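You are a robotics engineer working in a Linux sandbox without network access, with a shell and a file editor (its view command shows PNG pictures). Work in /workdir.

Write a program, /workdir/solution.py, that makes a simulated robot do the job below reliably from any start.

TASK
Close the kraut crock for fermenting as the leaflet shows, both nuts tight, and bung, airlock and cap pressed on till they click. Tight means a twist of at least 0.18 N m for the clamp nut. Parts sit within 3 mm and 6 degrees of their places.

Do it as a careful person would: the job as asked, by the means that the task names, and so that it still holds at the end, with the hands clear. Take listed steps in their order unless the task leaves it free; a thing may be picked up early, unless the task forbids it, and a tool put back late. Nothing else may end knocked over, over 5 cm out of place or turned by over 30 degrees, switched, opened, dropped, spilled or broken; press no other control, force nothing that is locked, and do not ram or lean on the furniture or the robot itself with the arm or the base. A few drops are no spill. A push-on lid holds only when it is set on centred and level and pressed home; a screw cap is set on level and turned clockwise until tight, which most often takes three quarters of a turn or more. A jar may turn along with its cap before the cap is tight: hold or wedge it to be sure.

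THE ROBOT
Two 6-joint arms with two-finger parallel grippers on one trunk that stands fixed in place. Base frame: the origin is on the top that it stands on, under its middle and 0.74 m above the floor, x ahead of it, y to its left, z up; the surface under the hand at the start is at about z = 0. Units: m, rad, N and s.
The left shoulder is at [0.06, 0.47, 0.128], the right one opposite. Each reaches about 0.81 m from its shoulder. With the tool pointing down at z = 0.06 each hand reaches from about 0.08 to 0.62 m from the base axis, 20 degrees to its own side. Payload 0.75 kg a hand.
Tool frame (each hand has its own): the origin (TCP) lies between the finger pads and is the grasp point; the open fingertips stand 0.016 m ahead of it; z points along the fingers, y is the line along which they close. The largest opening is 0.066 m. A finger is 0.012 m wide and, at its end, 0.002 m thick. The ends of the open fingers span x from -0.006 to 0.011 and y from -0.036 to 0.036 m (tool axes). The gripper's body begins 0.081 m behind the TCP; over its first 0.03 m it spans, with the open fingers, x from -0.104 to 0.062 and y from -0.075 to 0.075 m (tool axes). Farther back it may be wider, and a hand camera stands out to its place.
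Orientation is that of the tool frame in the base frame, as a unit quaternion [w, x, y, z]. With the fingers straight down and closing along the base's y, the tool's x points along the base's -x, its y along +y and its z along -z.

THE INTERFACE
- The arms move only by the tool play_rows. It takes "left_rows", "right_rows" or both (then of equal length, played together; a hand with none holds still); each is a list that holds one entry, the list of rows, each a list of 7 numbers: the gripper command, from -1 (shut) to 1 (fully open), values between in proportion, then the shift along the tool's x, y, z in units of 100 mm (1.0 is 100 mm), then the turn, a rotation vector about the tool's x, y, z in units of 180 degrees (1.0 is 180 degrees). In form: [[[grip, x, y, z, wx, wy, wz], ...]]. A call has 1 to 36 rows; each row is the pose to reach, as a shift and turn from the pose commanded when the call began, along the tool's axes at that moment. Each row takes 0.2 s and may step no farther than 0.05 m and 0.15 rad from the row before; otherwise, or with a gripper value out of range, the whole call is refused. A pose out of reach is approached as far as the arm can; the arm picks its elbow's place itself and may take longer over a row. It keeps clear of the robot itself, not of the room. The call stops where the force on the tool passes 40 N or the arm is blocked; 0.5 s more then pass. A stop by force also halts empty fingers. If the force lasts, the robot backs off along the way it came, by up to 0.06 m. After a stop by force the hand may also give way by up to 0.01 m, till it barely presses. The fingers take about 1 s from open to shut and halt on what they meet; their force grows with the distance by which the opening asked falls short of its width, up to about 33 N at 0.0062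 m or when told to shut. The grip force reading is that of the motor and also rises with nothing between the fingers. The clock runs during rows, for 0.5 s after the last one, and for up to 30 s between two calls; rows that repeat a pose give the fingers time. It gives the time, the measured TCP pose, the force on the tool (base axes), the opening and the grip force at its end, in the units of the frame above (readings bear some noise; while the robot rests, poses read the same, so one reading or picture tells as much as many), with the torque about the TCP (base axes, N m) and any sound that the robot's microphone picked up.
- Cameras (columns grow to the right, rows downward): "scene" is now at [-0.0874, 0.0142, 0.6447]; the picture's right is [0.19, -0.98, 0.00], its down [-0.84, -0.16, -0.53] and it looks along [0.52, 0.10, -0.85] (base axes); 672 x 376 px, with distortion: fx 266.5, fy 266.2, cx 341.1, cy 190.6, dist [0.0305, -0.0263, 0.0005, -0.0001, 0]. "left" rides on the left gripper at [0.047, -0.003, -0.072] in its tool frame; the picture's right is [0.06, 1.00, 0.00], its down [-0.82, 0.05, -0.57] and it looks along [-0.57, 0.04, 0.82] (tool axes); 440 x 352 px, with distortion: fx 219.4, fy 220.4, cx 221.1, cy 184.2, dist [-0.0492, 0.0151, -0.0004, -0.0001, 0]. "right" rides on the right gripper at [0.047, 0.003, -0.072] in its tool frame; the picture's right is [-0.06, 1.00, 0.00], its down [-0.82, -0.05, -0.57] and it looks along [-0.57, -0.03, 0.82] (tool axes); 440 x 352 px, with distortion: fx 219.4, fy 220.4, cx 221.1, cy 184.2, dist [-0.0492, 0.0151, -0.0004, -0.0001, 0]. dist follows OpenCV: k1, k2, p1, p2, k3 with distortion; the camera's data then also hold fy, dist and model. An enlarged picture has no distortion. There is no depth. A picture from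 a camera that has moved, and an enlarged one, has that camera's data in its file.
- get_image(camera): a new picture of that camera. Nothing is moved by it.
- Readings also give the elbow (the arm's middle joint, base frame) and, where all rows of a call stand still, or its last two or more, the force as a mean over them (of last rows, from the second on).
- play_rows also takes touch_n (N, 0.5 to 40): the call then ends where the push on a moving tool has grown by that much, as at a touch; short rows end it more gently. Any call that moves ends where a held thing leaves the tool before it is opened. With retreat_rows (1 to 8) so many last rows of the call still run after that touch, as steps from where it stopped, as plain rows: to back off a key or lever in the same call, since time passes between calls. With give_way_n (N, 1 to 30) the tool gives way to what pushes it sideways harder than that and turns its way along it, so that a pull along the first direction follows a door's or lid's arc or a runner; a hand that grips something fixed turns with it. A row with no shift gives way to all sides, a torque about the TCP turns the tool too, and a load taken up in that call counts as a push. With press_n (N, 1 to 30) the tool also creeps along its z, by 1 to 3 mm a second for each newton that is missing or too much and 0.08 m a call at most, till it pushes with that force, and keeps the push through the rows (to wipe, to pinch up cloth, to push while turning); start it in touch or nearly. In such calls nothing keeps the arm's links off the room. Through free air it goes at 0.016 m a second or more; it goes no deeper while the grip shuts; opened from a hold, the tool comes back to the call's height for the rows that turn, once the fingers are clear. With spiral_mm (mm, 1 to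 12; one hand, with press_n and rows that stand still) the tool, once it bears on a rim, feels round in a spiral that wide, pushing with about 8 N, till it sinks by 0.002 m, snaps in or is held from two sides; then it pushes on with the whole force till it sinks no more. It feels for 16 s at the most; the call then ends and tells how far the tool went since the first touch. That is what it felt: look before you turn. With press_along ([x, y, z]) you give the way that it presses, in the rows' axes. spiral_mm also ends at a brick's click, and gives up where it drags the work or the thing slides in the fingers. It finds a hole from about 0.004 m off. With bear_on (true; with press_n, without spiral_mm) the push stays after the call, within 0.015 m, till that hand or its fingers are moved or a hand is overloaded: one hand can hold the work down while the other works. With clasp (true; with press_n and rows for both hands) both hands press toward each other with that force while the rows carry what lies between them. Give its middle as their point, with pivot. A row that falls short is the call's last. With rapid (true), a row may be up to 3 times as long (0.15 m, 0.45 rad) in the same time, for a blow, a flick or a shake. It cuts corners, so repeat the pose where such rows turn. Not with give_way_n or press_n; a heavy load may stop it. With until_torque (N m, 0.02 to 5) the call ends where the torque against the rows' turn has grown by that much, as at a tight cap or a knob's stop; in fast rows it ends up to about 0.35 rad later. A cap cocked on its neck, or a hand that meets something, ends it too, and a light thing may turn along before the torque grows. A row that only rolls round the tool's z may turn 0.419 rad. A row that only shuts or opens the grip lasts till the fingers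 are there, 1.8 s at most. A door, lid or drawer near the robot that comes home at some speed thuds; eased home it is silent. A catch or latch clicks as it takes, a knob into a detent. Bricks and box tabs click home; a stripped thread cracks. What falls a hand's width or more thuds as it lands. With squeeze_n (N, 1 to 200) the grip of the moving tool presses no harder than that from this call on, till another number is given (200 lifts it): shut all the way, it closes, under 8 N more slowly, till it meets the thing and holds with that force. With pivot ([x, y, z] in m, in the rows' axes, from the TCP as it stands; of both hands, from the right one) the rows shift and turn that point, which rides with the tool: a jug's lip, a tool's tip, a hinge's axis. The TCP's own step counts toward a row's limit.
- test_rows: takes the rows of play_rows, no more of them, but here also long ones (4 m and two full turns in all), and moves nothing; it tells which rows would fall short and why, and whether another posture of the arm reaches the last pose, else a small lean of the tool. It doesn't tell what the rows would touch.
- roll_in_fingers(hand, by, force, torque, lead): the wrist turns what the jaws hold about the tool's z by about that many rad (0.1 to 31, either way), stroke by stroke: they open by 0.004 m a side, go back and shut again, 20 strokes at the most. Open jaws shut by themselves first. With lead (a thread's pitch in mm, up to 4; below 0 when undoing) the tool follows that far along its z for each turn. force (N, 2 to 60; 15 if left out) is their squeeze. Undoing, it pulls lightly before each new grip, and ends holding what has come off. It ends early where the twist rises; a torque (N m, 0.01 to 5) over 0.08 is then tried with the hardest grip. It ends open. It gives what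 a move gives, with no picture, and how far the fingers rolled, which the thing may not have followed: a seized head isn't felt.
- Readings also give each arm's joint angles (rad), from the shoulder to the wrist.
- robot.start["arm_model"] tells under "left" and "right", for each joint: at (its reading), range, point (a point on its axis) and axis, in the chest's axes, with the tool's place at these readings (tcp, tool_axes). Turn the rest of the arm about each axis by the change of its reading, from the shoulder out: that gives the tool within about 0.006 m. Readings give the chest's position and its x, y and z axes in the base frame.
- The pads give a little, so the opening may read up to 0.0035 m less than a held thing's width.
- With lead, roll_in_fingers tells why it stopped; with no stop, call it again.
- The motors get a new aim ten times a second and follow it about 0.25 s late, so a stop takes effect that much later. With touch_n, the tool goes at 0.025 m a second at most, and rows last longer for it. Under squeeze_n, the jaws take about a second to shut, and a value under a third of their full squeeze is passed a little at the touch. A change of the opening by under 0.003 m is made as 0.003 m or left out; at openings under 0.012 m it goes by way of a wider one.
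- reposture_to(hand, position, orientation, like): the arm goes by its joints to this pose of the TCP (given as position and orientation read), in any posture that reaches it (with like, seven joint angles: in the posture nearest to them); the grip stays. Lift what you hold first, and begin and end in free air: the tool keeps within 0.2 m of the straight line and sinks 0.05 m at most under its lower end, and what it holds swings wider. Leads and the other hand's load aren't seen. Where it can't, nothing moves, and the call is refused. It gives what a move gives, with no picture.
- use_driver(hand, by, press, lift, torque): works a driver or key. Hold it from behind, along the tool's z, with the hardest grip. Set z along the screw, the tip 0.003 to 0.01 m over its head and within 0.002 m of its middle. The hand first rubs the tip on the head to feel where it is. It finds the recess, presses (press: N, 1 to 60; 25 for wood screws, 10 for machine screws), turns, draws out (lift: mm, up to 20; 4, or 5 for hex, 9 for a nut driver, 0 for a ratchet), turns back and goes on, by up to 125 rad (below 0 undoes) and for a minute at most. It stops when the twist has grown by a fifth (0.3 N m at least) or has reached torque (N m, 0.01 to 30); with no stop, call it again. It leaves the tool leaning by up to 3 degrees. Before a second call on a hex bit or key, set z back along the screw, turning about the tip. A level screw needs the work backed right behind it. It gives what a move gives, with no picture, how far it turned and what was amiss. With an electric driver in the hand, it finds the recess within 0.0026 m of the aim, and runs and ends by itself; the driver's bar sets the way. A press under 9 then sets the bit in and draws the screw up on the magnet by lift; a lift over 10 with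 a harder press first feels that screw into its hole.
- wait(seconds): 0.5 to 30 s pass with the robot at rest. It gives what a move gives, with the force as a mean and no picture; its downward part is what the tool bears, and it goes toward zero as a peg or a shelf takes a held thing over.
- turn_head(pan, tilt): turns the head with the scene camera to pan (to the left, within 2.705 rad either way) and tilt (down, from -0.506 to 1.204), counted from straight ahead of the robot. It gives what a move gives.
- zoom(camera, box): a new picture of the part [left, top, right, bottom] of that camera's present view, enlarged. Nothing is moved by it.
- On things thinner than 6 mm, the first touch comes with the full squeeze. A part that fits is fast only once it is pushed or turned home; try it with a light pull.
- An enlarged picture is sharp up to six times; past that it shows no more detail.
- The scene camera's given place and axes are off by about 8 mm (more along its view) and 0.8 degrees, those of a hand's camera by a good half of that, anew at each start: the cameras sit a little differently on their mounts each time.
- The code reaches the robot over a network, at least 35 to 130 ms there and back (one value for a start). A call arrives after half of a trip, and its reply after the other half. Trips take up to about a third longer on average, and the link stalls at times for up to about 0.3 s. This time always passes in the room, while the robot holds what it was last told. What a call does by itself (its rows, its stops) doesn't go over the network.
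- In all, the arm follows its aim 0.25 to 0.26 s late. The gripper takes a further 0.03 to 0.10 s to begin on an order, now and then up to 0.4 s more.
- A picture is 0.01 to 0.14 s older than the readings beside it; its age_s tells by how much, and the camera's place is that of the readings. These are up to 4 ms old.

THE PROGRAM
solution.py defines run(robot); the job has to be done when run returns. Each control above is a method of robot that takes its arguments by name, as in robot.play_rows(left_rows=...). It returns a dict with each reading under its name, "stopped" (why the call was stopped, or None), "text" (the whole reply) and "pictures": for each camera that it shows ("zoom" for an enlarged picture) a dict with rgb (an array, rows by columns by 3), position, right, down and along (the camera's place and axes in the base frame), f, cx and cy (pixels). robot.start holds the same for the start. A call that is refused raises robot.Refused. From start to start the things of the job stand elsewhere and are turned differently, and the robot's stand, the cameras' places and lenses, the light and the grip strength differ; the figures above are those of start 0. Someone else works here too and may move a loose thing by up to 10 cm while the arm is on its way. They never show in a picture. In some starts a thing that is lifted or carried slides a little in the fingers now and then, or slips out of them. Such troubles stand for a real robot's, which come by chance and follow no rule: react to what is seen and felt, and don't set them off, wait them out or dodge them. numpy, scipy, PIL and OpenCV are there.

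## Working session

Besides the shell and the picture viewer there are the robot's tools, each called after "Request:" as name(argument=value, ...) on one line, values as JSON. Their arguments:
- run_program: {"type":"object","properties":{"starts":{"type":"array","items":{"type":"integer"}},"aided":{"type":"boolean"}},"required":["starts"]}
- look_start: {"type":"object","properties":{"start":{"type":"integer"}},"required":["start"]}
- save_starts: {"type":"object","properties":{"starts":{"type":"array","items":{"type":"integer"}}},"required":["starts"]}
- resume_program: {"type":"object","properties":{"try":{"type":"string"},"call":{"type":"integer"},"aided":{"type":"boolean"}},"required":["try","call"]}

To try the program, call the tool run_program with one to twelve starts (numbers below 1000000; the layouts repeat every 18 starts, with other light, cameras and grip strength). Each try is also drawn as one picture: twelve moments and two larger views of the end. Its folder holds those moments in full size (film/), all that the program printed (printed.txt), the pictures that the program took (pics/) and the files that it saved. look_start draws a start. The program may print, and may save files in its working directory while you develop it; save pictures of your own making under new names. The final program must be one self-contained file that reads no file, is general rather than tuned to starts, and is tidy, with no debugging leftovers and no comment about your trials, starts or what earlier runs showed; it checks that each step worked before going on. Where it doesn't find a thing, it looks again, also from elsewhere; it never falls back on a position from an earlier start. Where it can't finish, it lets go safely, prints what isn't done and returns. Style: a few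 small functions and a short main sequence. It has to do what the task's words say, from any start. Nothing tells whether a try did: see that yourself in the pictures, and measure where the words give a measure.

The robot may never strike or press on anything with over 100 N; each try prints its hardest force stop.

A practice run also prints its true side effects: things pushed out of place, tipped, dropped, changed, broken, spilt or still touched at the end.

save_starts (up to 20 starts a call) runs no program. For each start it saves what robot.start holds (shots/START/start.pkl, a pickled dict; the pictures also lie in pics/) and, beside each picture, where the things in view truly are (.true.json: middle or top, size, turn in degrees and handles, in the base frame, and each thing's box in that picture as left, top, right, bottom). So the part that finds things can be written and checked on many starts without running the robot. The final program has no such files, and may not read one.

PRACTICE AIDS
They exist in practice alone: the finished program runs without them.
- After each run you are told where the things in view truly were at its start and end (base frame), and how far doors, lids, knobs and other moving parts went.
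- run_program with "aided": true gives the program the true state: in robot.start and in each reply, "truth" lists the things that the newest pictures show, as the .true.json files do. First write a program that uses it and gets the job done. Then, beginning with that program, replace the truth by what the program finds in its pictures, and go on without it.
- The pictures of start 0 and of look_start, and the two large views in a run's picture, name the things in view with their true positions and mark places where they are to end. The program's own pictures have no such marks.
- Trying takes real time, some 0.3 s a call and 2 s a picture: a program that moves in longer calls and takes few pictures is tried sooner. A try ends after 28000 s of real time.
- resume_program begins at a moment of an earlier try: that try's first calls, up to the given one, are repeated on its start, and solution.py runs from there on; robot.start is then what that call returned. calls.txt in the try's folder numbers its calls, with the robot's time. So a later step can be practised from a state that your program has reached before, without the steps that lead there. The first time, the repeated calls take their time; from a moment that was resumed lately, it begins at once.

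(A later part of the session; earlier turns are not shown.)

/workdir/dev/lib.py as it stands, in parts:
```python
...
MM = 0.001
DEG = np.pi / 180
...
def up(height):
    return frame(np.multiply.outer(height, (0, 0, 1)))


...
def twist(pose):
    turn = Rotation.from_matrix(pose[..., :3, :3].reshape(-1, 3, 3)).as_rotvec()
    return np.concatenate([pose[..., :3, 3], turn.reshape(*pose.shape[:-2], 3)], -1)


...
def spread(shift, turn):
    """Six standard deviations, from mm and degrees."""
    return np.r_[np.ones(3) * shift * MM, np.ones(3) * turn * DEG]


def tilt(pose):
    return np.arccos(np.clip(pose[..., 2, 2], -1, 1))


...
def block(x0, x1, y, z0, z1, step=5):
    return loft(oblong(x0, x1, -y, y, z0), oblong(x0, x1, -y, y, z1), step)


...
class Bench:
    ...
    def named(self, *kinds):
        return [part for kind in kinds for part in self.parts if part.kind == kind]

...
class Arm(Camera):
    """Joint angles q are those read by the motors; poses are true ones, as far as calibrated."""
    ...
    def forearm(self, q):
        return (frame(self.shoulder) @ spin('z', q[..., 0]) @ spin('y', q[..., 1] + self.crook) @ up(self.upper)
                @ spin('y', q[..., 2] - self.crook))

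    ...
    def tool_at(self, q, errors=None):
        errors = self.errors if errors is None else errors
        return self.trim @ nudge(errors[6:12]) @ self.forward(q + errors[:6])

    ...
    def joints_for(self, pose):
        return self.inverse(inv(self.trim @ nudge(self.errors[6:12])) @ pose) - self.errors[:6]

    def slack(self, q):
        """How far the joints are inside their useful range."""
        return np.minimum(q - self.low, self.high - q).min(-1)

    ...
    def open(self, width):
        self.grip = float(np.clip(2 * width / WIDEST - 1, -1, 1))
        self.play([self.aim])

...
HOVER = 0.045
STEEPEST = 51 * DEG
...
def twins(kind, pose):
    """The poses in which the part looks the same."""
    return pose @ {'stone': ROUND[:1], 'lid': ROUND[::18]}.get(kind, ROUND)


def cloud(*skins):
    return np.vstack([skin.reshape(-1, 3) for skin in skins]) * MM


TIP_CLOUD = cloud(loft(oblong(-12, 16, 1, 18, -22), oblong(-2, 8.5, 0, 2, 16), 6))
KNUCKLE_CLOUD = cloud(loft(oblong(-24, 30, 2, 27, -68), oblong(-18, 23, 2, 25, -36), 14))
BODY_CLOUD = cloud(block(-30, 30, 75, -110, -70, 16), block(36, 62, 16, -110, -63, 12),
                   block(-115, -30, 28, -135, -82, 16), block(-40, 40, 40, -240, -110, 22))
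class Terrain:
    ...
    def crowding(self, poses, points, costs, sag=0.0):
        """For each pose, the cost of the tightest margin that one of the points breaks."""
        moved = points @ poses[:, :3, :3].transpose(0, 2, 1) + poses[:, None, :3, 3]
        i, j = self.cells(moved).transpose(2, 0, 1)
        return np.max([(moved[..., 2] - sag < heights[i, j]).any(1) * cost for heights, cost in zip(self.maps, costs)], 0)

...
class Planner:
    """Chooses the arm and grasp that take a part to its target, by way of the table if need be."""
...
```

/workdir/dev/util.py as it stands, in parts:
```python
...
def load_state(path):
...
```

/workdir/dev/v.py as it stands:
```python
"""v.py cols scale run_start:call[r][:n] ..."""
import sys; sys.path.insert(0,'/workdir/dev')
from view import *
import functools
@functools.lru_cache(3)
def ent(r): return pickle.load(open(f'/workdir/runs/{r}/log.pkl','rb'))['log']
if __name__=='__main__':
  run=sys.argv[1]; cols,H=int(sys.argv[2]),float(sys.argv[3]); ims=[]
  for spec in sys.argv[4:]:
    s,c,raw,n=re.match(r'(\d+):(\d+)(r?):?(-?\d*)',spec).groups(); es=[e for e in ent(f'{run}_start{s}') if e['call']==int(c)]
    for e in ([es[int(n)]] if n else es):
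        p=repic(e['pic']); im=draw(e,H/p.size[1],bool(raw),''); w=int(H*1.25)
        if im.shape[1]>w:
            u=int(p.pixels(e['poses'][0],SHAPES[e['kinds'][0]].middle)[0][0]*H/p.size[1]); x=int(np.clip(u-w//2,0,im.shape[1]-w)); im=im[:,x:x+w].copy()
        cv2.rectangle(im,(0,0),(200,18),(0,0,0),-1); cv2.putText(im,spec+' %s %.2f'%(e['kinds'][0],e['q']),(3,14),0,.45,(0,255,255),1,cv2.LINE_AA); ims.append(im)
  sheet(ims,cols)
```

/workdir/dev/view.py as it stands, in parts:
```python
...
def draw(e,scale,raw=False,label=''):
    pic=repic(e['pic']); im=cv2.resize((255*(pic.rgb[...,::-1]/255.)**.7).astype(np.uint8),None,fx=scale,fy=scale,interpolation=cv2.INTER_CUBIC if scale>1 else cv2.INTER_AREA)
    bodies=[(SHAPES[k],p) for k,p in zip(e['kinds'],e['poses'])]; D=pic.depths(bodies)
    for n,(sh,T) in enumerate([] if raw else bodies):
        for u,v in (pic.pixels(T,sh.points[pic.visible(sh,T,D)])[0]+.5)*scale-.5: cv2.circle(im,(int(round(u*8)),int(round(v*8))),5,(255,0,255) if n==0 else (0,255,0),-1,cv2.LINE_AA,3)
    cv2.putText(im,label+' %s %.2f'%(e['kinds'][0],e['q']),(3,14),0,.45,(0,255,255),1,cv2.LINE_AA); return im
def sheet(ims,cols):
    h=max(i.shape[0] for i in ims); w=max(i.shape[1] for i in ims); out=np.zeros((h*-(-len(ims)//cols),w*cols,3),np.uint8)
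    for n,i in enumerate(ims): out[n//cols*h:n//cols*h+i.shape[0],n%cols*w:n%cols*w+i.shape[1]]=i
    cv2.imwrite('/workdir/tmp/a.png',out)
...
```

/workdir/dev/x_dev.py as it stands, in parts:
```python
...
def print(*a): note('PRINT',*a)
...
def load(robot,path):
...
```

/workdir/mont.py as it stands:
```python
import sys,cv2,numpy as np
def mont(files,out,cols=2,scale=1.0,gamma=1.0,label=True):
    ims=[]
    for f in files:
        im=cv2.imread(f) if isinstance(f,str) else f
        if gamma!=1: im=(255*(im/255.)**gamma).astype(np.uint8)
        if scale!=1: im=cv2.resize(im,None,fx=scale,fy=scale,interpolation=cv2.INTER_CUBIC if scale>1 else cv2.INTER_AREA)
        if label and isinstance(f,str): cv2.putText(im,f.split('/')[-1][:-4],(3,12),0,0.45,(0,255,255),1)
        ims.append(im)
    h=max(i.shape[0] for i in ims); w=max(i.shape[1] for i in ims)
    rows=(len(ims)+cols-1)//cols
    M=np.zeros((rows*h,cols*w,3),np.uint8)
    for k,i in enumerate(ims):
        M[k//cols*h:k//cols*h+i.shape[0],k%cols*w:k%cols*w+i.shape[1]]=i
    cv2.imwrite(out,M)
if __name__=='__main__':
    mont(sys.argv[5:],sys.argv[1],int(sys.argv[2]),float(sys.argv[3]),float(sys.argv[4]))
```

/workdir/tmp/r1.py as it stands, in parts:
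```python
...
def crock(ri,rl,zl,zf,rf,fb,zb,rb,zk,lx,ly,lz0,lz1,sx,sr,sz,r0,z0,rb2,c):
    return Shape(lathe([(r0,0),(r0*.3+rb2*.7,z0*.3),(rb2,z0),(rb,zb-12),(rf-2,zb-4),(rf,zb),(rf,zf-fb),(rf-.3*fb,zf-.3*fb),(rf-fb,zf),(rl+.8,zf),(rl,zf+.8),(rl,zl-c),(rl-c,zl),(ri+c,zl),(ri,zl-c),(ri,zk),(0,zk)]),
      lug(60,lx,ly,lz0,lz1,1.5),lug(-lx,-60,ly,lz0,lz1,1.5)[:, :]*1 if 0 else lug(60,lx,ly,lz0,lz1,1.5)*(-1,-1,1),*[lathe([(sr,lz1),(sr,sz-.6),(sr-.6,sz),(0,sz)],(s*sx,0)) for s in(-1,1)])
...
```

```bash
cd /workdir && cat > dev/mv.py <<'E'
import sys; sys.path.insert(0,'/workdir/dev')
from util import *
run,a,b=sys.argv[1],int(sys.argv[2]),int(sys.argv[3])
for m in pickle.load(open(f'/workdir/runs/{run}/log.pkl','rb'))['moves']:
    if a<=m['call']<=b:
        if 'side' not in m: print(m['call'],m['name']); continue
        s=m['side']; r=m['reply']; I=lambda v,k=1e3:' '.join('%d'%round(x*k) for x in v)
        print(m['call'],s[0],m['rows'],'p',I(m['tool'][:3,3]),'| q',I(m['q'],100),'| aim-q',I(m['aim']-m['q']),'| sag',I(m['sag']),'| F',I(r[s+'_force'],1),'w',I([r[s+'_grip_width']]),(r.get('stopped') or '')[-60:])
E
python3 dev/mv.py 030_start5 788 866; python3 - <<'E'
import pickle,sys; sys.path.insert(0,'/workdir/dev')
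for m in pickle.load(open('/workdir/runs/030_start5/log.pkl','rb'))['moves']:
    if m['call'] in(809,812): print(m['reply']['text'][:600])
E
```

```text
790 play_rows
791 r 21 p 386 -50 183 | q 92 67 72 0 174 -8 | aim-q -1 -10 -1 0 -7 -2 | sag 1 -23 -11 2 1 1 | F -10 -12 -4 w 27 
794 r 2 p 386 -50 181 | q 92 70 67 -1 179 -8 | aim-q 4 -15 2 -3 -6 1 | sag 1 -27 -9 2 0 1 | F -17 -24 -10 w 27 
797 r 2 p 385 -49 172 | q 92 68 73 0 174 -8 | aim-q 1 -52 4 2 -7 2 | sag 2 -31 3 2 -8 1 | F 21 27 8 w 27 
798 r 15 p 385 -50 172 | q 92 68 73 -1 175 -8 | aim-q 1 -31 -12 0 4 0 | sag 2 -33 0 -1 -3 1 | F 0 0 -3 w 27 
799 r 15 p 385 -50 173 | q 92 68 73 -1 174 -8 | aim-q 1 -32 -16 2 8 0 | sag 2 -33 -5 -1 -1 1 | F 14 18 6 w 27 
800 r 15 p 384 -50 174 | q 92 68 73 -1 174 -8 | aim-q 1 -29 -21 0 9 0 | sag 2 -33 -10 -1 3 1 | F 0 -2 -5 w 27 
801 r 15 p 385 -50 176 | q 92 68 72 -1 175 -8 | aim-q 0 -34 -5 0 0 0 | sag 2 -33 -10 -1 3 1 | F 15 20 8 w 27 
802 r 15 p 384 -50 175 | q 92 68 73 -1 174 -8 | aim-q -1 -31 -11 2 4 -2 | sag 1 -33 -8 -1 2 1 | F 10 11 3 w 27 
803 r 7 p 384 -49 171 | q 92 68 73 -1 174 -8 | aim-q -1 -3 -15 -1 8 -2 | sag 1 -33 -8 -1 2 1 | F -12 -16 -6 w 27 
804 r 4 p 384 -50 171 | q 92 69 73 -1 175 -8 | aim-q -1 3 -8 -1 1 -2 | sag 1 -33 -8 -1 2 1 | F -9 -11 1 w 27 
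805 r 3 p 385 -50 170 | q 92 69 73 -1 175 -8 | aim-q 0 9 -7 -1 1 -1 | sag 1 -33 -8 -1 2 1 | F -4 -5 8 w 27 
806 r 3 p 386 -49 170 | q 92 69 72 -1 175 -8 | aim-q 0 8 3 1 -2 -1 | sag 1 -33 -8 -1 2 1 | F -12 -15 3 w 27 
809 r 3 p 387 -49 165 | q 92 73 66 -1 179 -8 | aim-q 2 -34 -36 -1 23 1 | sag 1 -33 -8 -1 2 1 | F 10 13 7 w 27  after the stop); the commanded pose is now the measured one
812 r 3 p 386 -50 169 | q 92 70 71 -1 176 -9 | aim-q -1 -73 0 5 -3 -10 | sag 1 -33 -8 -1 2 1 | F -17 -23 -10 w 27  after the stop); the commanded pose is now the measured one
813 r 3 p 383 -51 186 | q 92 67 70 0 177 -9 | aim-q -3 -48 11 1 -8 -7 | sag 1 -33 -8 -1 2 1 | F 12 17 2 w 27 
814 r 15 p 384 -52 183 | q 92 67 72 -1 175 -9 | aim-q -1 -24 -4 -2 6 -2 | sag 0 -31 1 -3 2 -2 | F 4 5 -1 w 27 
817 r 2 p 385 -52 183 | q 92 75 57 0 188 -9 | aim-q 1 10 -21 -4 16 -1 | sag 0 -31 1 -3 2 -2 | F -18 -25 -11 w 27 
818 r 2 p 385 -51 178 | q 92 78 53 -1 190 -9 | aim-q 0 -1 1 -4 1 -5 | sag 0 -15 -10 -3 8 -4 | F -20 -24 -11 w 27 
819 r 15 p 386 -51 177 | q 92 78 54 -1 189 -9 | aim-q 1 -15 4 -3 -1 1 | sag 0 -18 2 -3 -1 -2 | F -6 -9 -5 w 27 
820 r 15 p 385 -50 171 | q 92 78 56 -1 189 -9 | aim-q -1 -23 -1 -3 3 -1 | sag 0 -18 6 -3 -3 -1 | F 14 18 8 w 27 
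821 r 15 p 385 -51 181 | q 92 78 53 -1 191 -9 | aim-q -2 -13 8 0 -5 -1 | sag -1 -18 -4 -3 4 -2 | F 5 6 4 w 27 
822 r 15 p 386 -51 170 | q 92 78 56 -1 188 -9 | aim-q -1 -21 -4 -3 4 1 | sag -1 -18 8 -3 -5 -3 | F -10 -12 -9 w 27 
823 r 15 p 385 -51 183 | q 92 78 52 -1 191 -9 | aim-q -1 -14 17 -2 -9 1 | sag -1 -18 -2 -3 2 -3 | F -10 -12 -4 w 27 
824 r 8 p 387 -49 163 | q 92 81 53 -1 190 -9 | aim-q -1 -4 11 -3 -1 0 | sag -1 -18 -2 -3 2 -3 | F -6 -8 -2 w 27 
827 r 3 p 388 -48 176 | q 92 89 33 -1 202 -10 | aim-q -1 -37 66 -4 -31 -1 | sag -1 -18 -2 -3 2 -3 | F -12 -14 -4 w 27 
830 r 2 p 387 -51 177 | q 92 83 45 -2 196 -9 | aim-q 2 -57 31 -2 -15 -1 | sag -1 -44 50 -3 -25 -3 | F 20 26 8 w 27 
833 r 2 p 385 -52 178 | q 92 92 27 -1 208 -10 | aim-q 4 23 -51 -4 30 -7 | sag -1 -41 33 0 -14 -4 | F -7 -11 -3 w 27 
834 r 2 p 385 -52 177 | q 92 92 27 -1 208 -10 | aim-q 2 53 -105 -7 56 -2 | sag 1 -8 -22 0 13 -3 | F -5 -8 -1 w 27 
835 r 2 p 385 -52 173 | q 92 90 33 -1 205 -10 | aim-q 2 104 -217 -9 114 -1 | sag 1 22 -76 -2 39 -3 | F -11 -14 -6 w 27 
836 r 15 p 385 -50 174 | q 92 91 30 -1 206 -9 | aim-q -1 54 -143 -2 76 -4 | sag 1 67 -170 -4 87 -3 | F -5 -9 -5 w 27 
837 r 15 p 384 -51 182 | q 92 92 25 -1 209 -9 | aim-q -1 56 -121 -4 62 -3 | sag 0 67 -171 -4 88 -4 | F -4 -6 1 w 27 
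838 r 15 p 386 -50 177 | q 92 91 28 -1 207 -10 | aim-q -1 75 -166 -2 87 -1 | sag -1 67 -160 -4 77 -4 | F -5 -7 -2 w 27 
839 r 15 p 386 -50 178 | q 92 94 23 -1 209 -10 | aim-q 0 44 -100 -5 51 -2 | sag -1 67 -160 -4 77 -4 | F 0 -1 2 w 27 
840 r 15 p 386 -51 177 | q 92 92 27 -2 208 -10 | aim-q -1 83 -184 -2 92 -1 | sag -1 67 -160 -3 77 -4 | F 0 0 2 w 27 
843 r 2 p 385 -52 169 | q 92 90 33 -1 204 -9 | aim-q 0 147 -302 -3 161 -2 | sag -1 67 -160 -3 77 -4 | F 6 8 9 w 27 
844 r 2 p 382 -55 169 | q 92 85 44 -1 200 -9 | aim-q 0 245 -504 -6 263 -12 | sag -1 110 -255 -3 132 -5 | F 17 24 16 w 27 
845 r 2 p 378 -61 163 | q 92 77 61 -1 191 -9 | aim-q 0 409 -852 -11 439 -15 | sag -1 192 -425 -3 219 -7 | F 19 25 14 w 27 
846 r 15 p 379 -59 178 | q 92 79 51 -1 197 -9 | aim-q -1 304 -634 -6 320 -10 | sag -1 331 -719 -6 369 -10 | F -2 -3 1 w 27 
847 r 15 p 379 -59 164 | q 92 79 56 -2 193 -9 | aim-q -1 331 -730 -5 372 -11 | sag -1 331 -709 -6 359 -10 | F 20 25 9 w 27 
848 r 15 p 378 -60 165 | q 92 79 57 -1 193 -9 | aim-q -1 338 -749 -6 382 -13 | sag -1 331 -720 -6 369 -10 | F 10 13 2 w 27 
849 r 15 p 377 -61 175 | q 92 78 54 -1 196 -9 | aim-q 0 336 -716 -9 359 -13 | sag -1 331 -726 -6 376 -10 | F -12 -14 -9 w 27 
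850 r 15 p 380 -60 178 | q 92 78 54 -2 195 -9 | aim-q 0 336 -690 -5 351 -11 | sag -1 331 -715 -6 364 -10 | F -16 -22 -10 w 27 
853 r 3 p 353 -95 135 | q 92 67 91 -2 186 -8 | aim-q 5 676 -1442 -17 730 -20 | sag -1 331 -715 -6 364 -10 | F 18 23 4 w 27 
854 r 6 p 311 -145 121 | q 92 40 141 -1 160 -8 | aim-q 2 1175 -2443 -27 1236 -37 | sag 1 560 -1219 -11 616 -20 | F 13 17 1 w 27 
855 r 12 p 202 -282 53 | q 93 -4 228 1 115 -7 | aim-q -8 2030 -4160 -53 2115 -49 | sag 0 978 -2071 -20 1045 -29 | F 8 10 -1 w 27 
856 r 15 p 287 -175 122 | q 93 23 165 -1 147 -6 | aim-q -2 1433 -2899 -54 1469 -66 | sag 0 1701 -3529 -40 1790 -41 | F -10 -12 -3 w 27 
857 r 15 p 219 -261 64 | q 93 0 218 1 119 -6 | aim-q -5 1929 -3960 -71 2019 -67 | sag -2 1701 -3519 -41 1780 -43 | F 6 8 -4 w 27 
858 r 15 p 281 -186 114 | q 92 20 172 -1 143 -6 | aim-q -3 1505 -3047 -57 1545 -70 | sag -5 1701 -3520 -42 1780 -46 | F -7 -8 0 w 27 
859 r 15 p 230 -250 70 | q 92 3 211 0 122 -7 | aim-q -3 1866 -3834 -70 1953 -66 | sag -6 1701 -3519 -42 1780 -47 | F 7 9 -3 w 27 
860 r 15 p 273 -197 108 | q 92 17 179 -1 140 -7 | aim-q -2 1569 -3176 -61 1610 -69 | sag -8 1701 -3520 -43 1780 -49 | F -5 -6 0 w 27 
863 r 3 p 227 -256 89 | q 91 -7 214 1 123 -6 | aim-q 1 1900 -3907 -55 1991 -51 | sag -8 1701 -3520 -43 1780 -49 | F 8 12 -1 w 27 
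866 play_rows
clock: 1436.7
left_position: [0.3022, 0.4707, 0.2485]
left_orientation: [0.004, 0.0, 1.0, 0.001]
left_force: [-0.7, 0.3, -0.6]
left_moment: [-0.02, 0.01, 0.07]
left_grip_width: 0.0419
left_grasp_force: 0.0
left_joint angles: [-0.002, -0.389, 0.0, 1.894, -0.002, 1.63, -0.002]
left_elbow: [0.001, 0.47, 0.4281]
right_position: [0.3848, -0.0491, 0.1634]
right_orientation: [-0.019, -0.478, 0.878, -0.012]
right_force: [10.5, 13.4, 6.8]
right_moment: [-0.23, 0.3, 0.0]
right_grip_width: 0.0268
right_grasp_force: 31.0
right_joint angles: [0.916, 0.733, 0.0, 0.665, -0.007, 1.789, -0.082]
right_elbow: [0
clock: 1439.0
left_position: [0.3022, 0.4708, 0.2484]
left_orientation: [0.003, 0.0, 1.0, 0.001]
left_force: [-1.1, 0.2, 0.1]
left_moment: [-0.01, 0.03, 0.01]
left_grip_width: 0.0419
left_grasp_force: 0.1
left_joint angles: [-0.002, -0.389, 0.0, 1.894, -0.002, 1.63, -0.002]
left_elbow: [0.001, 0.47, 0.4281]
right_position: [0.3836, -0.051, 0.1683]
right_orientation: [-0.01, -0.48, 0.877, -0.011]
right_force: [-17.0, -23.3, -9.6]
right_moment: [0.38, -0.15, 0.05]
right_grip_width: 0.0268
right_grasp_force: 31.0
right_joint angles: [0.918, 0.702, 0.0, 0.705, -0.01, 1.765, -0.087]
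right_elbow: [0
```

```bash
cd /workdir && python3 dev/mv.py 030_start6 684 712; python3 - <<'E'
import pickle,sys; sys.path.insert(0,'/workdir/dev')
from util import *
print(Arm(Fake,'left').crook,Arm(Fake,'left').upper,Arm(Fake,'left').fore,Arm(Fake,'left').hand)
L=pickle.load(open('/workdir/runs/030_start6/log.pkl','rb'))
for e in L['log']:
    if 684<=e['call']<=730 and e['tag']=='sight': print(e['call'],[(t['name'][-5:],np.round(np.array(t['centre'])*1e3).tolist(),t['yaw']) for t in e['truth'] if 'crock' in t['name'][-5:] or 'nut' in t['name']])
E
```

```text
685 l 1 p 501 32 162 | q -66 78 68 -38 136 93 | aim-q 2 -21 -23 6 8 -4 | sag -2 -39 -18 17 3 -10 | F -10 8 -2 w 42 
686 l 19 p 498 30 163 | q -91 71 81 40 125 -78 | aim-q -3 -19 -26 15 11 -5 | sag -2 -39 -18 17 3 -10 | F -16 21 -7 w 42 
689 l 2 p 498 31 162 | q -91 72 80 40 126 -78 | aim-q -2 -20 -23 9 5 2 | sag -2 -39 -18 17 3 -10 | F -17 22 -7 w 42 
690 l 15 p 497 30 162 | q -91 72 80 39 126 -77 | aim-q -2 -38 -14 15 -2 -3 | sag -2 -38 -17 14 0 -4 | F 4 -4 1 w 42 
691 l 1 p 498 30 162 | q -91 72 79 40 126 -77 | aim-q -3 -39 -13 14 -3 -4 | sag -2 -38 -17 14 0 -4 | F -2 4 0 w 26 
692 l 19 p 501 32 162 | q -67 78 67 -37 137 93 | aim-q 4 -23 -14 -1 0 7 | sag -2 -38 -17 14 0 -4 | F -24 18 -1 w 26 
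694 l 1 p 501 32 161 | q -67 79 67 -38 137 94 | aim-q 2 -26 -13 4 -2 0 | sag -2 -38 -17 14 0 -4 | F -22 16 -7 w 42 
695 l 19 p 498 30 161 | q -91 72 79 38 127 -76 | aim-q -4 -20 -22 23 5 -10 | sag -2 -38 -17 14 0 -4 | F -16 22 -7 w 42 
698 l 15 p 498 29 161 | q -91 72 79 40 126 -77 | aim-q -1 -44 -8 15 -5 -6 | sag -2 -38 -17 14 0 -4 | F 1 1 -2 w 42 
699 l 15 p 498 29 163 | q -91 72 78 39 127 -77 | aim-q -2 -36 -16 20 6 -9 | sag -1 -38 -19 14 4 -3 | F 8 -10 5 w 42 
700 l 15 p 497 30 163 | q -91 72 79 39 127 -77 | aim-q -1 -37 -12 18 -1 -6 | sag -1 -38 -15 14 3 -4 | F 5 -7 3 w 42 
701 l 15 p 498 30 163 | q -91 72 79 39 127 -77 | aim-q -2 -38 -6 18 -5 -6 | sag -1 -38 -12 15 -1 -5 | F -5 8 -3 w 42 
702 l 15 p 497 29 159 | q -91 72 80 40 126 -78 | aim-q 0 -39 -13 14 -1 -3 | sag -1 -38 -9 15 -3 -7 | F 4 -6 2 w 42 
703 l 1 p 498 30 159 | q -91 72 80 40 125 -78 | aim-q 0 -37 -20 10 7 2 | sag -1 -38 -9 15 -3 -7 | F 15 -19 9 w 27 
704 l 19 p 501 33 159 | q -67 76 73 -38 132 93 | aim-q 3 -6 -40 5 24 4 | sag -1 -38 -9 15 -3 -7 | F -15 10 0 w 27 
706 l 1 p 500 33 153 | q -67 77 71 -38 134 94 | aim-q 3 -24 -24 6 5 -5 | sag -1 -38 -9 15 -3 -7 | F -24 17 -7 w 42 
707 l 19 p 489 17 152 | q -92 72 82 38 122 -77 | aim-q 15 -22 -14 30 17 -14 | sag -1 -38 -9 15 -3 -7 | F -12 11 -6 w 40 
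710 l 1 p 486 13 153 | q -93 72 82 38 121 -77 | aim-q 23 -21 -15 28 24 -6 | sag -1 -38 -9 15 -3 -7 | F -1 -8 1 w 51 
711 l 7 p 484 14 200 | q -93 76 59 36 141 -70 | aim-q -1 -13 -35 15 8 -4 | sag -1 -38 -9 15 -3 -7 | F -18 25 -11 w 52 
0.19607768202735343 0.30594564876788166 0.2999259075171733 0.19971544757479326
688 [('crock', [494.0, 112.0, 75.0], 91.0), ('p nut', [496.0, 32.0, 147.0], 120.0), ('p nut', [493.0, 192.0, 144.0], 13.0)]
688 [('crock', [494.0, 112.0, 75.0], 91.0), ('p nut', [496.0, 32.0, 147.0], 120.0), ('p nut', [493.0, 192.0, 144.0], 13.0)]
697 [('crock', [494.0, 112.0, 75.0], 92.0), ('p nut', [496.0, 32.0, 147.0], 39.0), ('p nut', [492.0, 192.0, 144.0], 13.0)]
697 [('crock', [494.0, 112.0, 75.0], 92.0), ('p nut', [496.0, 32.0, 147.0], 39.0), ('p nut', [492.0, 192.0, 144.0], 13.0)]
709 [('crock', [482.0, 109.0, 75.0], 79.0), ('p nut', [466.0, 31.0, 147.0], -55.0), ('p nut', [498.0, 188.0, 144.0], 1.0)]
709 [('crock', [482.0, 109.0, 75.0], 79.0), ('p nut', [466.0, 31.0, 147.0], -55.0), ('p nut', [498.0, 188.0, 144.0], 1.0)]
725 [('crock', [481.0, 109.0, 75.0], 78.0), ('p nut', [464.0, 31.0, 147.0], -56.0), ('p nut', [499.0, 187.0, 144.0], -1.0)]
725 [('crock', [481.0, 109.0, 75.0], 78.0), ('p nut', [464.0, 31.0, 147.0], -56.0), ('p nut', [499.0, 187.0, 144.0], -1.0)]
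```

```bash
cd /workdir && cat > dev/n.sh <<'E'
#!/bin/bash
awk -F'[][]' -v a=$2 -v b=$3 '$2>=a && $2<=b' runs/$1/notes.txt | sed -E 's/ +/ /g; s/\[ /[/g; s/ \]/]/g; s/w 0.03 //; s/ trim.*//; s/ sight//; s/stopped in row [0-9]+ //' | cut -c1-${4:-135}
E
chmod +x dev/n.sh; dev/n.sh 030_start8 427 480; dev/n.sh 030_start16 468 500; python3 dev/mv.py 030_start16 478 489 | cut -c1-140; dev/n.sh 030_start4 250 310;  dev/n.sh 030_start14 235 260; dev/n.sh 030_start17 520 660;  python3 - <<'E'
import sys; sys.path.insert(0,'/workdir/dev')
from v import *
for s,a,b in((8,0,70),(8,427,440),(16,468,490),(4,250,312),(14,235,260),(17,520,545)):
    print(s,[(e['call'],e['kinds'][0],round(float(e['q']),2)) for e in ent(f'030_start{s}') if a<=e['call']<=b and e['kinds'][0] in('crock','seal')])
E
```

```text
[427] seal r 0.58 0.73 [0. -0. 118.3] true [0. 0. 119.] 0 mis [0. -0.4 0.9]
[427] == saved seal 448 s cpu 57
[446] picked lid right cost 0.1 lean 0 w 43.2 [-0.5 0.2 -0.2 0.4 0.2 -0.3]
[451] lid r 0.82 0.75 [-1.3 2.2 173.] true [-1. 2. 173.] 1 mis [2.6 37.2 1.1]
[455] lid r 0.83 0.75 [0.1 1.5 169.7] true [0. 2. 170.] 1 mis [1.5 33.9 0.4]
[462] lid r 0.83 0.73 [-0.5 0.7 161.3] true [0. 1. 162.] 0 mis [0.8 25.5 0.3]
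[465] lid r 0.8 0.75 [-1.3 0.9 174.3] true [-1. 1. 175.] 1 mis [1.6 38.5 0.7]
[469] lid r 0.8 0.73 [-2. 0.7 165.4] true [-2. 1. 166.] 0 mis [2.1 29.6 1.2]
[476] lid r 0.8 0.73 [-1.2 0.3 163.9] true [-1. 1. 165.] 0 mis [1.3 28.1 0.2]
[468] stone r 0.63 0.79 [1.4 -31.1 94.8] true [1.7 -30. 94.] 0 mis [2. 1.1 0.7]
[468] == saved stone2 508 s cpu 67
[488] PRINT seal: missed the seal
479 l 1 p 298 462 253 | q 0 -43 190 -1 164 1 | aim-q -2 -5 -7 3 3 -4 | sag -2 -10 -4 4 -5 -5 | F 0 -1 1 w 22 
481 l 8 p 239 394 67 | q -39 -45 256 1 98 -8 | aim-q 4 -19 4 2 2 7 | sag -2 -10 -4 4 -5 -5 | F 8 -2 2 w 22 
483 l 4 p 234 397 43 | q -37 -38 261 -1 91 -5 | aim-q 3 1 1 1 3 -3 | sag 4 -4 -2 0 4 6 | F 1 0 8 w 22 
484 l 3 p 235 397 24 | q -38 -32 264 1 80 -7 | aim-q 3 -1 5 0 -1 5 | sag 2 -13 -4 3 8 -3 | F 1 0 8 w 22 
485 l 15 p 234 398 21 | q -37 -32 265 0 78 -5 | aim-q -3 -15 -3 3 4 -6 | sag 4 -17 -2 -2 6 5 | F 5 -2 -7 w 22 
486 l 15 p 233 398 21 | q -37 -32 266 0 78 -5 | aim-q -4 -17 -5 3 0 -7 | sag 2 -17 -2 -2 3 3 | F 4 -2 -5 w 22 
487 l 15 p 235 397 22 | q -37 -32 266 0 78 -6 | aim-q 1 -12 -6 0 2 0 | sag 1 -17 -4 -2 1 2 | F 0 0 0 w 22 
488 l 1 p 235 397 22 | q -37 -32 266 0 78 -6 | aim-q 1 -13 -5 0 1 0 | sag 1 -17 -4 -2 1 2 | F 1 -1 -5 w 0 
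489 l 1 p 235 397 22 | q -37 -32 266 0 78 -6 | aim-q 1 -13 -5 0 1 0 | sag 1 -17 -4 -2 1 2 | F 1 -1 -5 w 0 
[267] picked seal left cost 0.6 lean 0 w 7.9 [1.1 0.8 1.6 0.4 -0.1 0.7]
[272] seal l 0.6 0.73 [1.5 0.8 129.9] true [0.9 0.4 129.] 1 mis [1.7 11.2 1.7]
[275] seal l 0.64 0.71 [-0.4 -1.2 130.9] true [-0.6 -1.3 131.] 2 mis [1.2 12.2 0.5]
[286] seal l 0.63 0.71 [0.6 -0.5 121.7] true [0.4 -0.9 122.] 2 mis [0.8 3. 0.8]
[291] seal l 0.66 0.69 [0.9 -0.7 119.7] true [0.4 -0.9 119.] 0 mis [1.1 1. 1.2]
[291] PRINT seal: the seal does not sit right
[310] PRINT seal: missed the seal
[252] picked seal left cost 0.7 lean 0 w 7.0 [1.5 -0.2 -0.2 0.3 0. -0.]
[257] PRINT seal: the seal is not seen at the crock
[259] STOP (left hand): the held thing left the tool
[539] picked seal left cost 0.6 lean 0 w 7.1 [-4.5 0.8 -0.5 -0.2 -0.3 -1.6]
[544] PRINT seal: the seal is not seen at the crock
[559] STOP (left hand): the force on the tool passed its limit at 45 N (the readings are from after the 
[581] picked seal left cost 0.7 lean 0 w 8.2 [1.6 -1. -1.4 0.3 0.9 1.]
[587] PRINT seal: the seal is not seen at the crock
[622] picked seal left cost 0.7 lean 1 w 7.8 [5. -3.1 -1.8 4.9 4.7 3.5]
[627] seal l 0.37 0.66 [-0.2 -1.4 136.6] true [-1. 1. 134.] 7 mis [1.4 17.9 9.2]
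[630] seal l 0.4 0.59 [-2.1 0.7 132.3] true [-3.9 3.1 130.] 3 mis [2.2 13.6 0.9]
[637] seal l 0.38 0.57 [-0.9 0.6 127.8] true [-1.9 3.1 125.] 1 mis [1. 9.1 2.3]
[647] seal l 0.38 0.56 [3. -0.7 126.5] true [-1.9 2.1 124.] 1 mis [3.1 7.8 2.9]
[650] PRINT seal: the crock is not where it was
8 [(20, 'crock', 0.72), (24, 'seal', 0.83), (63, 'crock', 0.67)]
8 [(427, 'seal', 0.58), (427, 'seal', 0.73), (431, 'crock', 0.73)]
16 [(473, 'crock', 0.79), (482, 'seal', 0.74)]
4 [(253, 'crock', 0.63), (261, 'seal', 0.76), (267, 'seal', 0.73), (272, 'seal', 0.6), (272, 'seal', 0.73), (275, 'seal', 0.64), (275, 'seal', 0.71), (286, 'seal', 0.63), (286, 'seal', 0.71), (291, 'seal', 0.66), (291, 'seal', 0.69), (297, 'crock', 0.6), (305, 'seal', 0.73)]
14 [(237, 'crock', 0.8), (246, 'seal', 0.79), (252, 'seal', 0.7), (257, 'seal', 0.73), (257, 'seal', 0.57)]
17 [(524, 'crock', 0.79), (533, 'seal', 0.74), (539, 'seal', 0.68), (544, 'seal', 0.4), (544, 'seal', 0.55)]
```

```bash
cd /workdir && python3 dev/v.py 030 4 352 8:431 8:462 16:482 4:291:0 4:305 14:257
```

```text
(no output)
```

View /workdir/tmp/a.png

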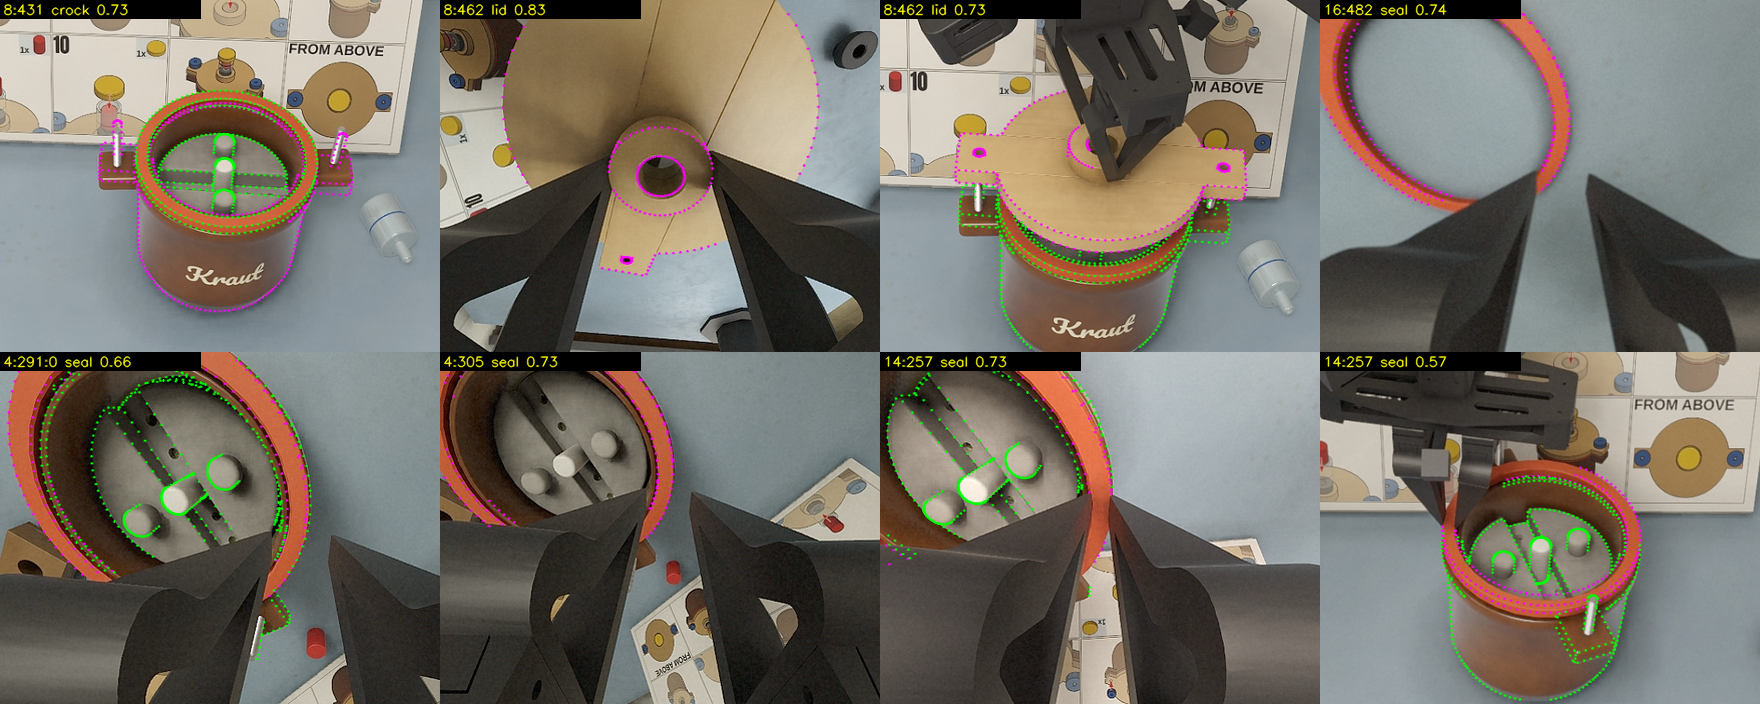

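```bash
cd /workdir && for s in 1 2 3 4 5 6 8 9 13 14 16 17; do grep -B1 -E 'does not sit right|saved stone' runs/030_start$s/notes.txt | grep 'sight stone' | sed -E "s/ +/ /g; s/\[ /[/g; s/ \]/]/g; s/ trim.*//; s/ sight stone//; s/^/$s /"; done; cat > tmp/s3.py <<'E'
import sys; sys.path.insert(0,'dev')
from util import *
for s,kind in((3,'stone'),(9,'bung'),(13,'nut')):
    b=load_state(f'runs/030_start{s}/state_exc.pkl')
    p=[p for p in b.named(kind) if not p.fitted][0]
    print(s,kind,np.round(p.middle*1e3),'tilt',round(tilt(p.pose)/DEG),'crock',np.round(twist(b.crock.pose)/spread(1,1)),'leaflet',np.round(twist(b.named('leaflet')[0].pose)/spread(1,1)) if b.named('leaflet')[0].pose is not None else None)
    pl=Planner(b,p); tools=(twins(kind,p.pose)[:,None]@pl.grasps).reshape(-1,4,4)
    for arm in b.arms:
        lean=np.pi-tilt(tools); ok=(lean<STEEPEST)&(abs(tools[:,2,1])<.36)
        q=arm.joints_for(up(.002)@tools); qa=arm.joints_for(up(HOVER)@tools); sl=np.minimum(arm.slack(q),arm.slack(qa))
        ok&=sl>0
        if not ok.any(): print(arm.side,'unreachable'); continue
        tt=arm.tool_at(q[ok]); h=pl.handle
        c=lambda pts,sag:pl.terrain.crowding(tt,pts,(4,3,2,1),sag)
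        two=lambda pts:np.vstack([(pts+(0,o*MM/2,0))*(1,s,1) for s in(1,-1) for o in(h.width,h.opening)])
        R=np.c_[np.round(lean[ok]/DEG),c(two(TIP_CLOUD),0),c(two(KNUCKLE_CLOUD),.008),c(BODY_CLOUD,.008),c(BODY_CLOUD,0),pl.terrain.crowding(arm.forearm(q[ok]),cloud(block(-30,30,30,60,300,30)),(4,3,2,1),.01)].astype(int)
        print(arm.side,np.round(arm.errors[:6]/DEG,1),len(R),np.unique(R,axis=0)[np.argsort(np.unique(R,axis=0)[:,1:].max(1))][:6].tolist())
E
python3 tmp/s3.py
```

```text
1 [402] l 0.71 0.73 [1.3 29.7 94.6] true [2. 30.1 94.] 0 mis [1.3 0.9 0.6]
1 [455] l 0.69 0.78 [0.9 -30.1 94.6] true [1. -30. 94.] 0 mis [1. 0.9 0.4]
2 [181] l 0.72 0.78 [-0.3 29.9 94.] true [-1. 30. 94.] 0 mis [0.3 0.3 1.5]
2 [230] l 0.7 0.77 [3.6 -29.5 93.8] true [3. -29. 94.] 0 mis [3.6 0.1 1.]
2 [326] l 0.65 0.8 [-0.2 -29. 94.8] true [-0. -29. 94.] 0 mis [0.8 1.1 0.8]
3 [189] l 0.76 0.72 [0.1 29.9 93.9] true [-0.7 30.1 94.] 0 mis [0.2 0.2 0.9]
4 [168] l 0.65 0.7 [1.5 29. 93.7] true [1.8 27.7 94.] 0 mis [1.6 0. 0.6]
4 [248] l 0.66 0.66 [0.3 -30.2 95.9] true [-0.6 -30.5 94.] 0 mis [0.6 2.2 0.6]
5 [237] r 0.6 0.79 [1.3 29. 94.3] true [1.1 27.7 94.] 0 mis [1.4 0.6 0.9]
5 [322] r 0.62 0.79 [-0.6 -28.3 95.3] true [0.6 -28.6 94.] 0 mis [1.5 1.6 0.4]
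6 [261] l 0.76 0.75 [2.2 29.4 93.5] true [2. 30. 94.] 0 mis [2.2 -0.2 0.9]
6 [316] l 0.69 0.79 [0.5 -29. 93.8] true [1. -28. 94.] 0 mis [0.8 0.1 0.6]
8 [192] r 0.67 0.63 [-3.1 29.9 93.4] true [-1.5 29. 94.] 0 mis [3.1 -0.3 1.6]
8 [279] r 0.74 0.65 [0.2 30.7 94.6] true [2.5 30. 94.] 0 mis [1. 0.9 2.]
8 [355] r 0.66 0.7 [0.5 -29.8 93.8] true [-2.5 -29. 94.] 0 mis [0.5 0.1 0.6]
9 [175] l 0.66 0.79 [-1.3 29.9 93.8] true [-1.6 30. 94.] 0 mis [1.3 0.1 1.2]
9 [270] l 0.66 0.81 [-0.8 -30.7 95.] true [-1.3 -31.2 94.] 0 mis [1.3 1.3 1.1]
13 [166] l 0.71 0.73 [-0.3 29.4 94.1] true [0. 30. 94.] 0 mis [0.4 0.4 1.1]
13 [221] l 0.72 0.82 [3.1 -29.3 94.4] true [3. -29. 94.] 0 mis [3.1 0.7 1.5]
13 [271] l 0.68 0.81 [-0.4 -29.8 93.8] true [0. -29. 94.] 0 mis [0.4 0.1 0.7]
14 [170] l 0.78 0.79 [0.3 28.7 93.] true [0.2 29.7 94.] 0 mis [1. -0.7 1.3]
14 [233] r 0.79 0.79 [1.1 -30.8 93.8] true [1.7 -30.4 94.] 0 mis [1.6 0.1 1.2]
16 [422] r 0.62 0.8 [-0.3 30. 93.9] true [0.3 30.3 94.] 0 mis [0.4 0.2 1.1]
16 [468] r 0.63 0.79 [1.4 -31.1 94.8] true [1.7 -30. 94.] 0 mis [2. 1.1 0.7]
17 [318] l 0.61 0.79 [1.9 30.8 93.3] true [1.1 31. 94.] 0 mis [2.2 -0.4 0.8]
17 [398] l 0.39 0.74 [-3.9 -27.8 92.2] true [-3.9 -25.9 94.] 0 mis [4.4 -1.5 0.7]
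17 [449] l 0.45 0.76 [-3.3 -28.6 91.5] true [-2.9 -26.9 94.] 0 mis [3.5 -2.2 0.8]
17 [519] l 0.47 0.76 [-2.4 -29.7 91.6] true [-2. -27.9 94.] 0 mis [2.4 -2.1 1.1]
3 stone [-98. 604.  15.] tilt 0 crock [406.  69.  -0.  -0.   0.  82.] leaflet [688.   7.   0.  -0.  -0. -93.]
left unreachable
right unreachable
9 bung [518.  43.  12.] tilt 0 crock [376.  72.  -0.  -0.   0.  85.] leaflet [641.  71.   0.   0.   0. -88.]
left [ 0.4 -0.3 -0.  -1.  -0.9  0.9] 77 [[20, 1, 0, 4, 4, 0], [20, 2, 1, 4, 4, 0], [20, 2, 2, 4, 4, 0], [20, 2, 3, 4, 4, 0], [30, 0, 2, 4, 4, 1], [30, 1, 1, 4, 4, 1]]
right [ 1.   0.4 -0.5 -1.4  0.1  0.6] 40 [[50, 2, 2, 3, 3, 0], [30, 2, 1, 4, 4, 0], [30, 2, 4, 4, 4, 0], [30, 2, 2, 4, 4, 0], [40, 1, 4, 4, 4, 4], [40, 2, 1, 4, 4, 0]]
13 nut [511.  49.   8.] tilt 0 crock [404.  53.   0.  -0.  -0.  91.] leaflet [666.  17.  -0.  -0.  -0. -92.]
left [ 0.7  0.1 -0.3 -0.5  2.3 -3.9] 110 [[10, 1, 4, 4, 4, 0], [10, 2, 4, 4, 4, 0], [10, 3, 4, 4, 4, 0], [10, 4, 4, 4, 4, 0], [20, 1, 4, 4, 4, 0], [20, 2, 4, 4, 4, 0]]
right [-0.7 -0.1 -0.2  1.9 -1.4  3. ] 44 [[30, 4, 4, 4, 4, 0], [30, 4, 4, 4, 4, 1], [30, 4, 4, 4, 4, 2], [40, 2, 4, 4, 4, 4], [40, 3, 4, 4, 4, 4], [40, 4, 4, 4, 4, 0]]
```

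```bash
cd /workdir && python3 - <<'E'
import sys; sys.path.insert(0,'/workdir/dev')
from v import *
ims=[];D={}
for s in (1,2,3,4,5,6,8,9,13,14,16,17):
    e=[e for e in ent(f'030_start{s}') if e['kinds'][0]=='leaflet'][0]; D[s]=e
    ims.append(draw(e,.66,False,str(s))[:170])
pickle.dump(D,open('tmp/leaf.pkl','wb'))
sheet(ims,4)
E
```

```text
(no output)
```

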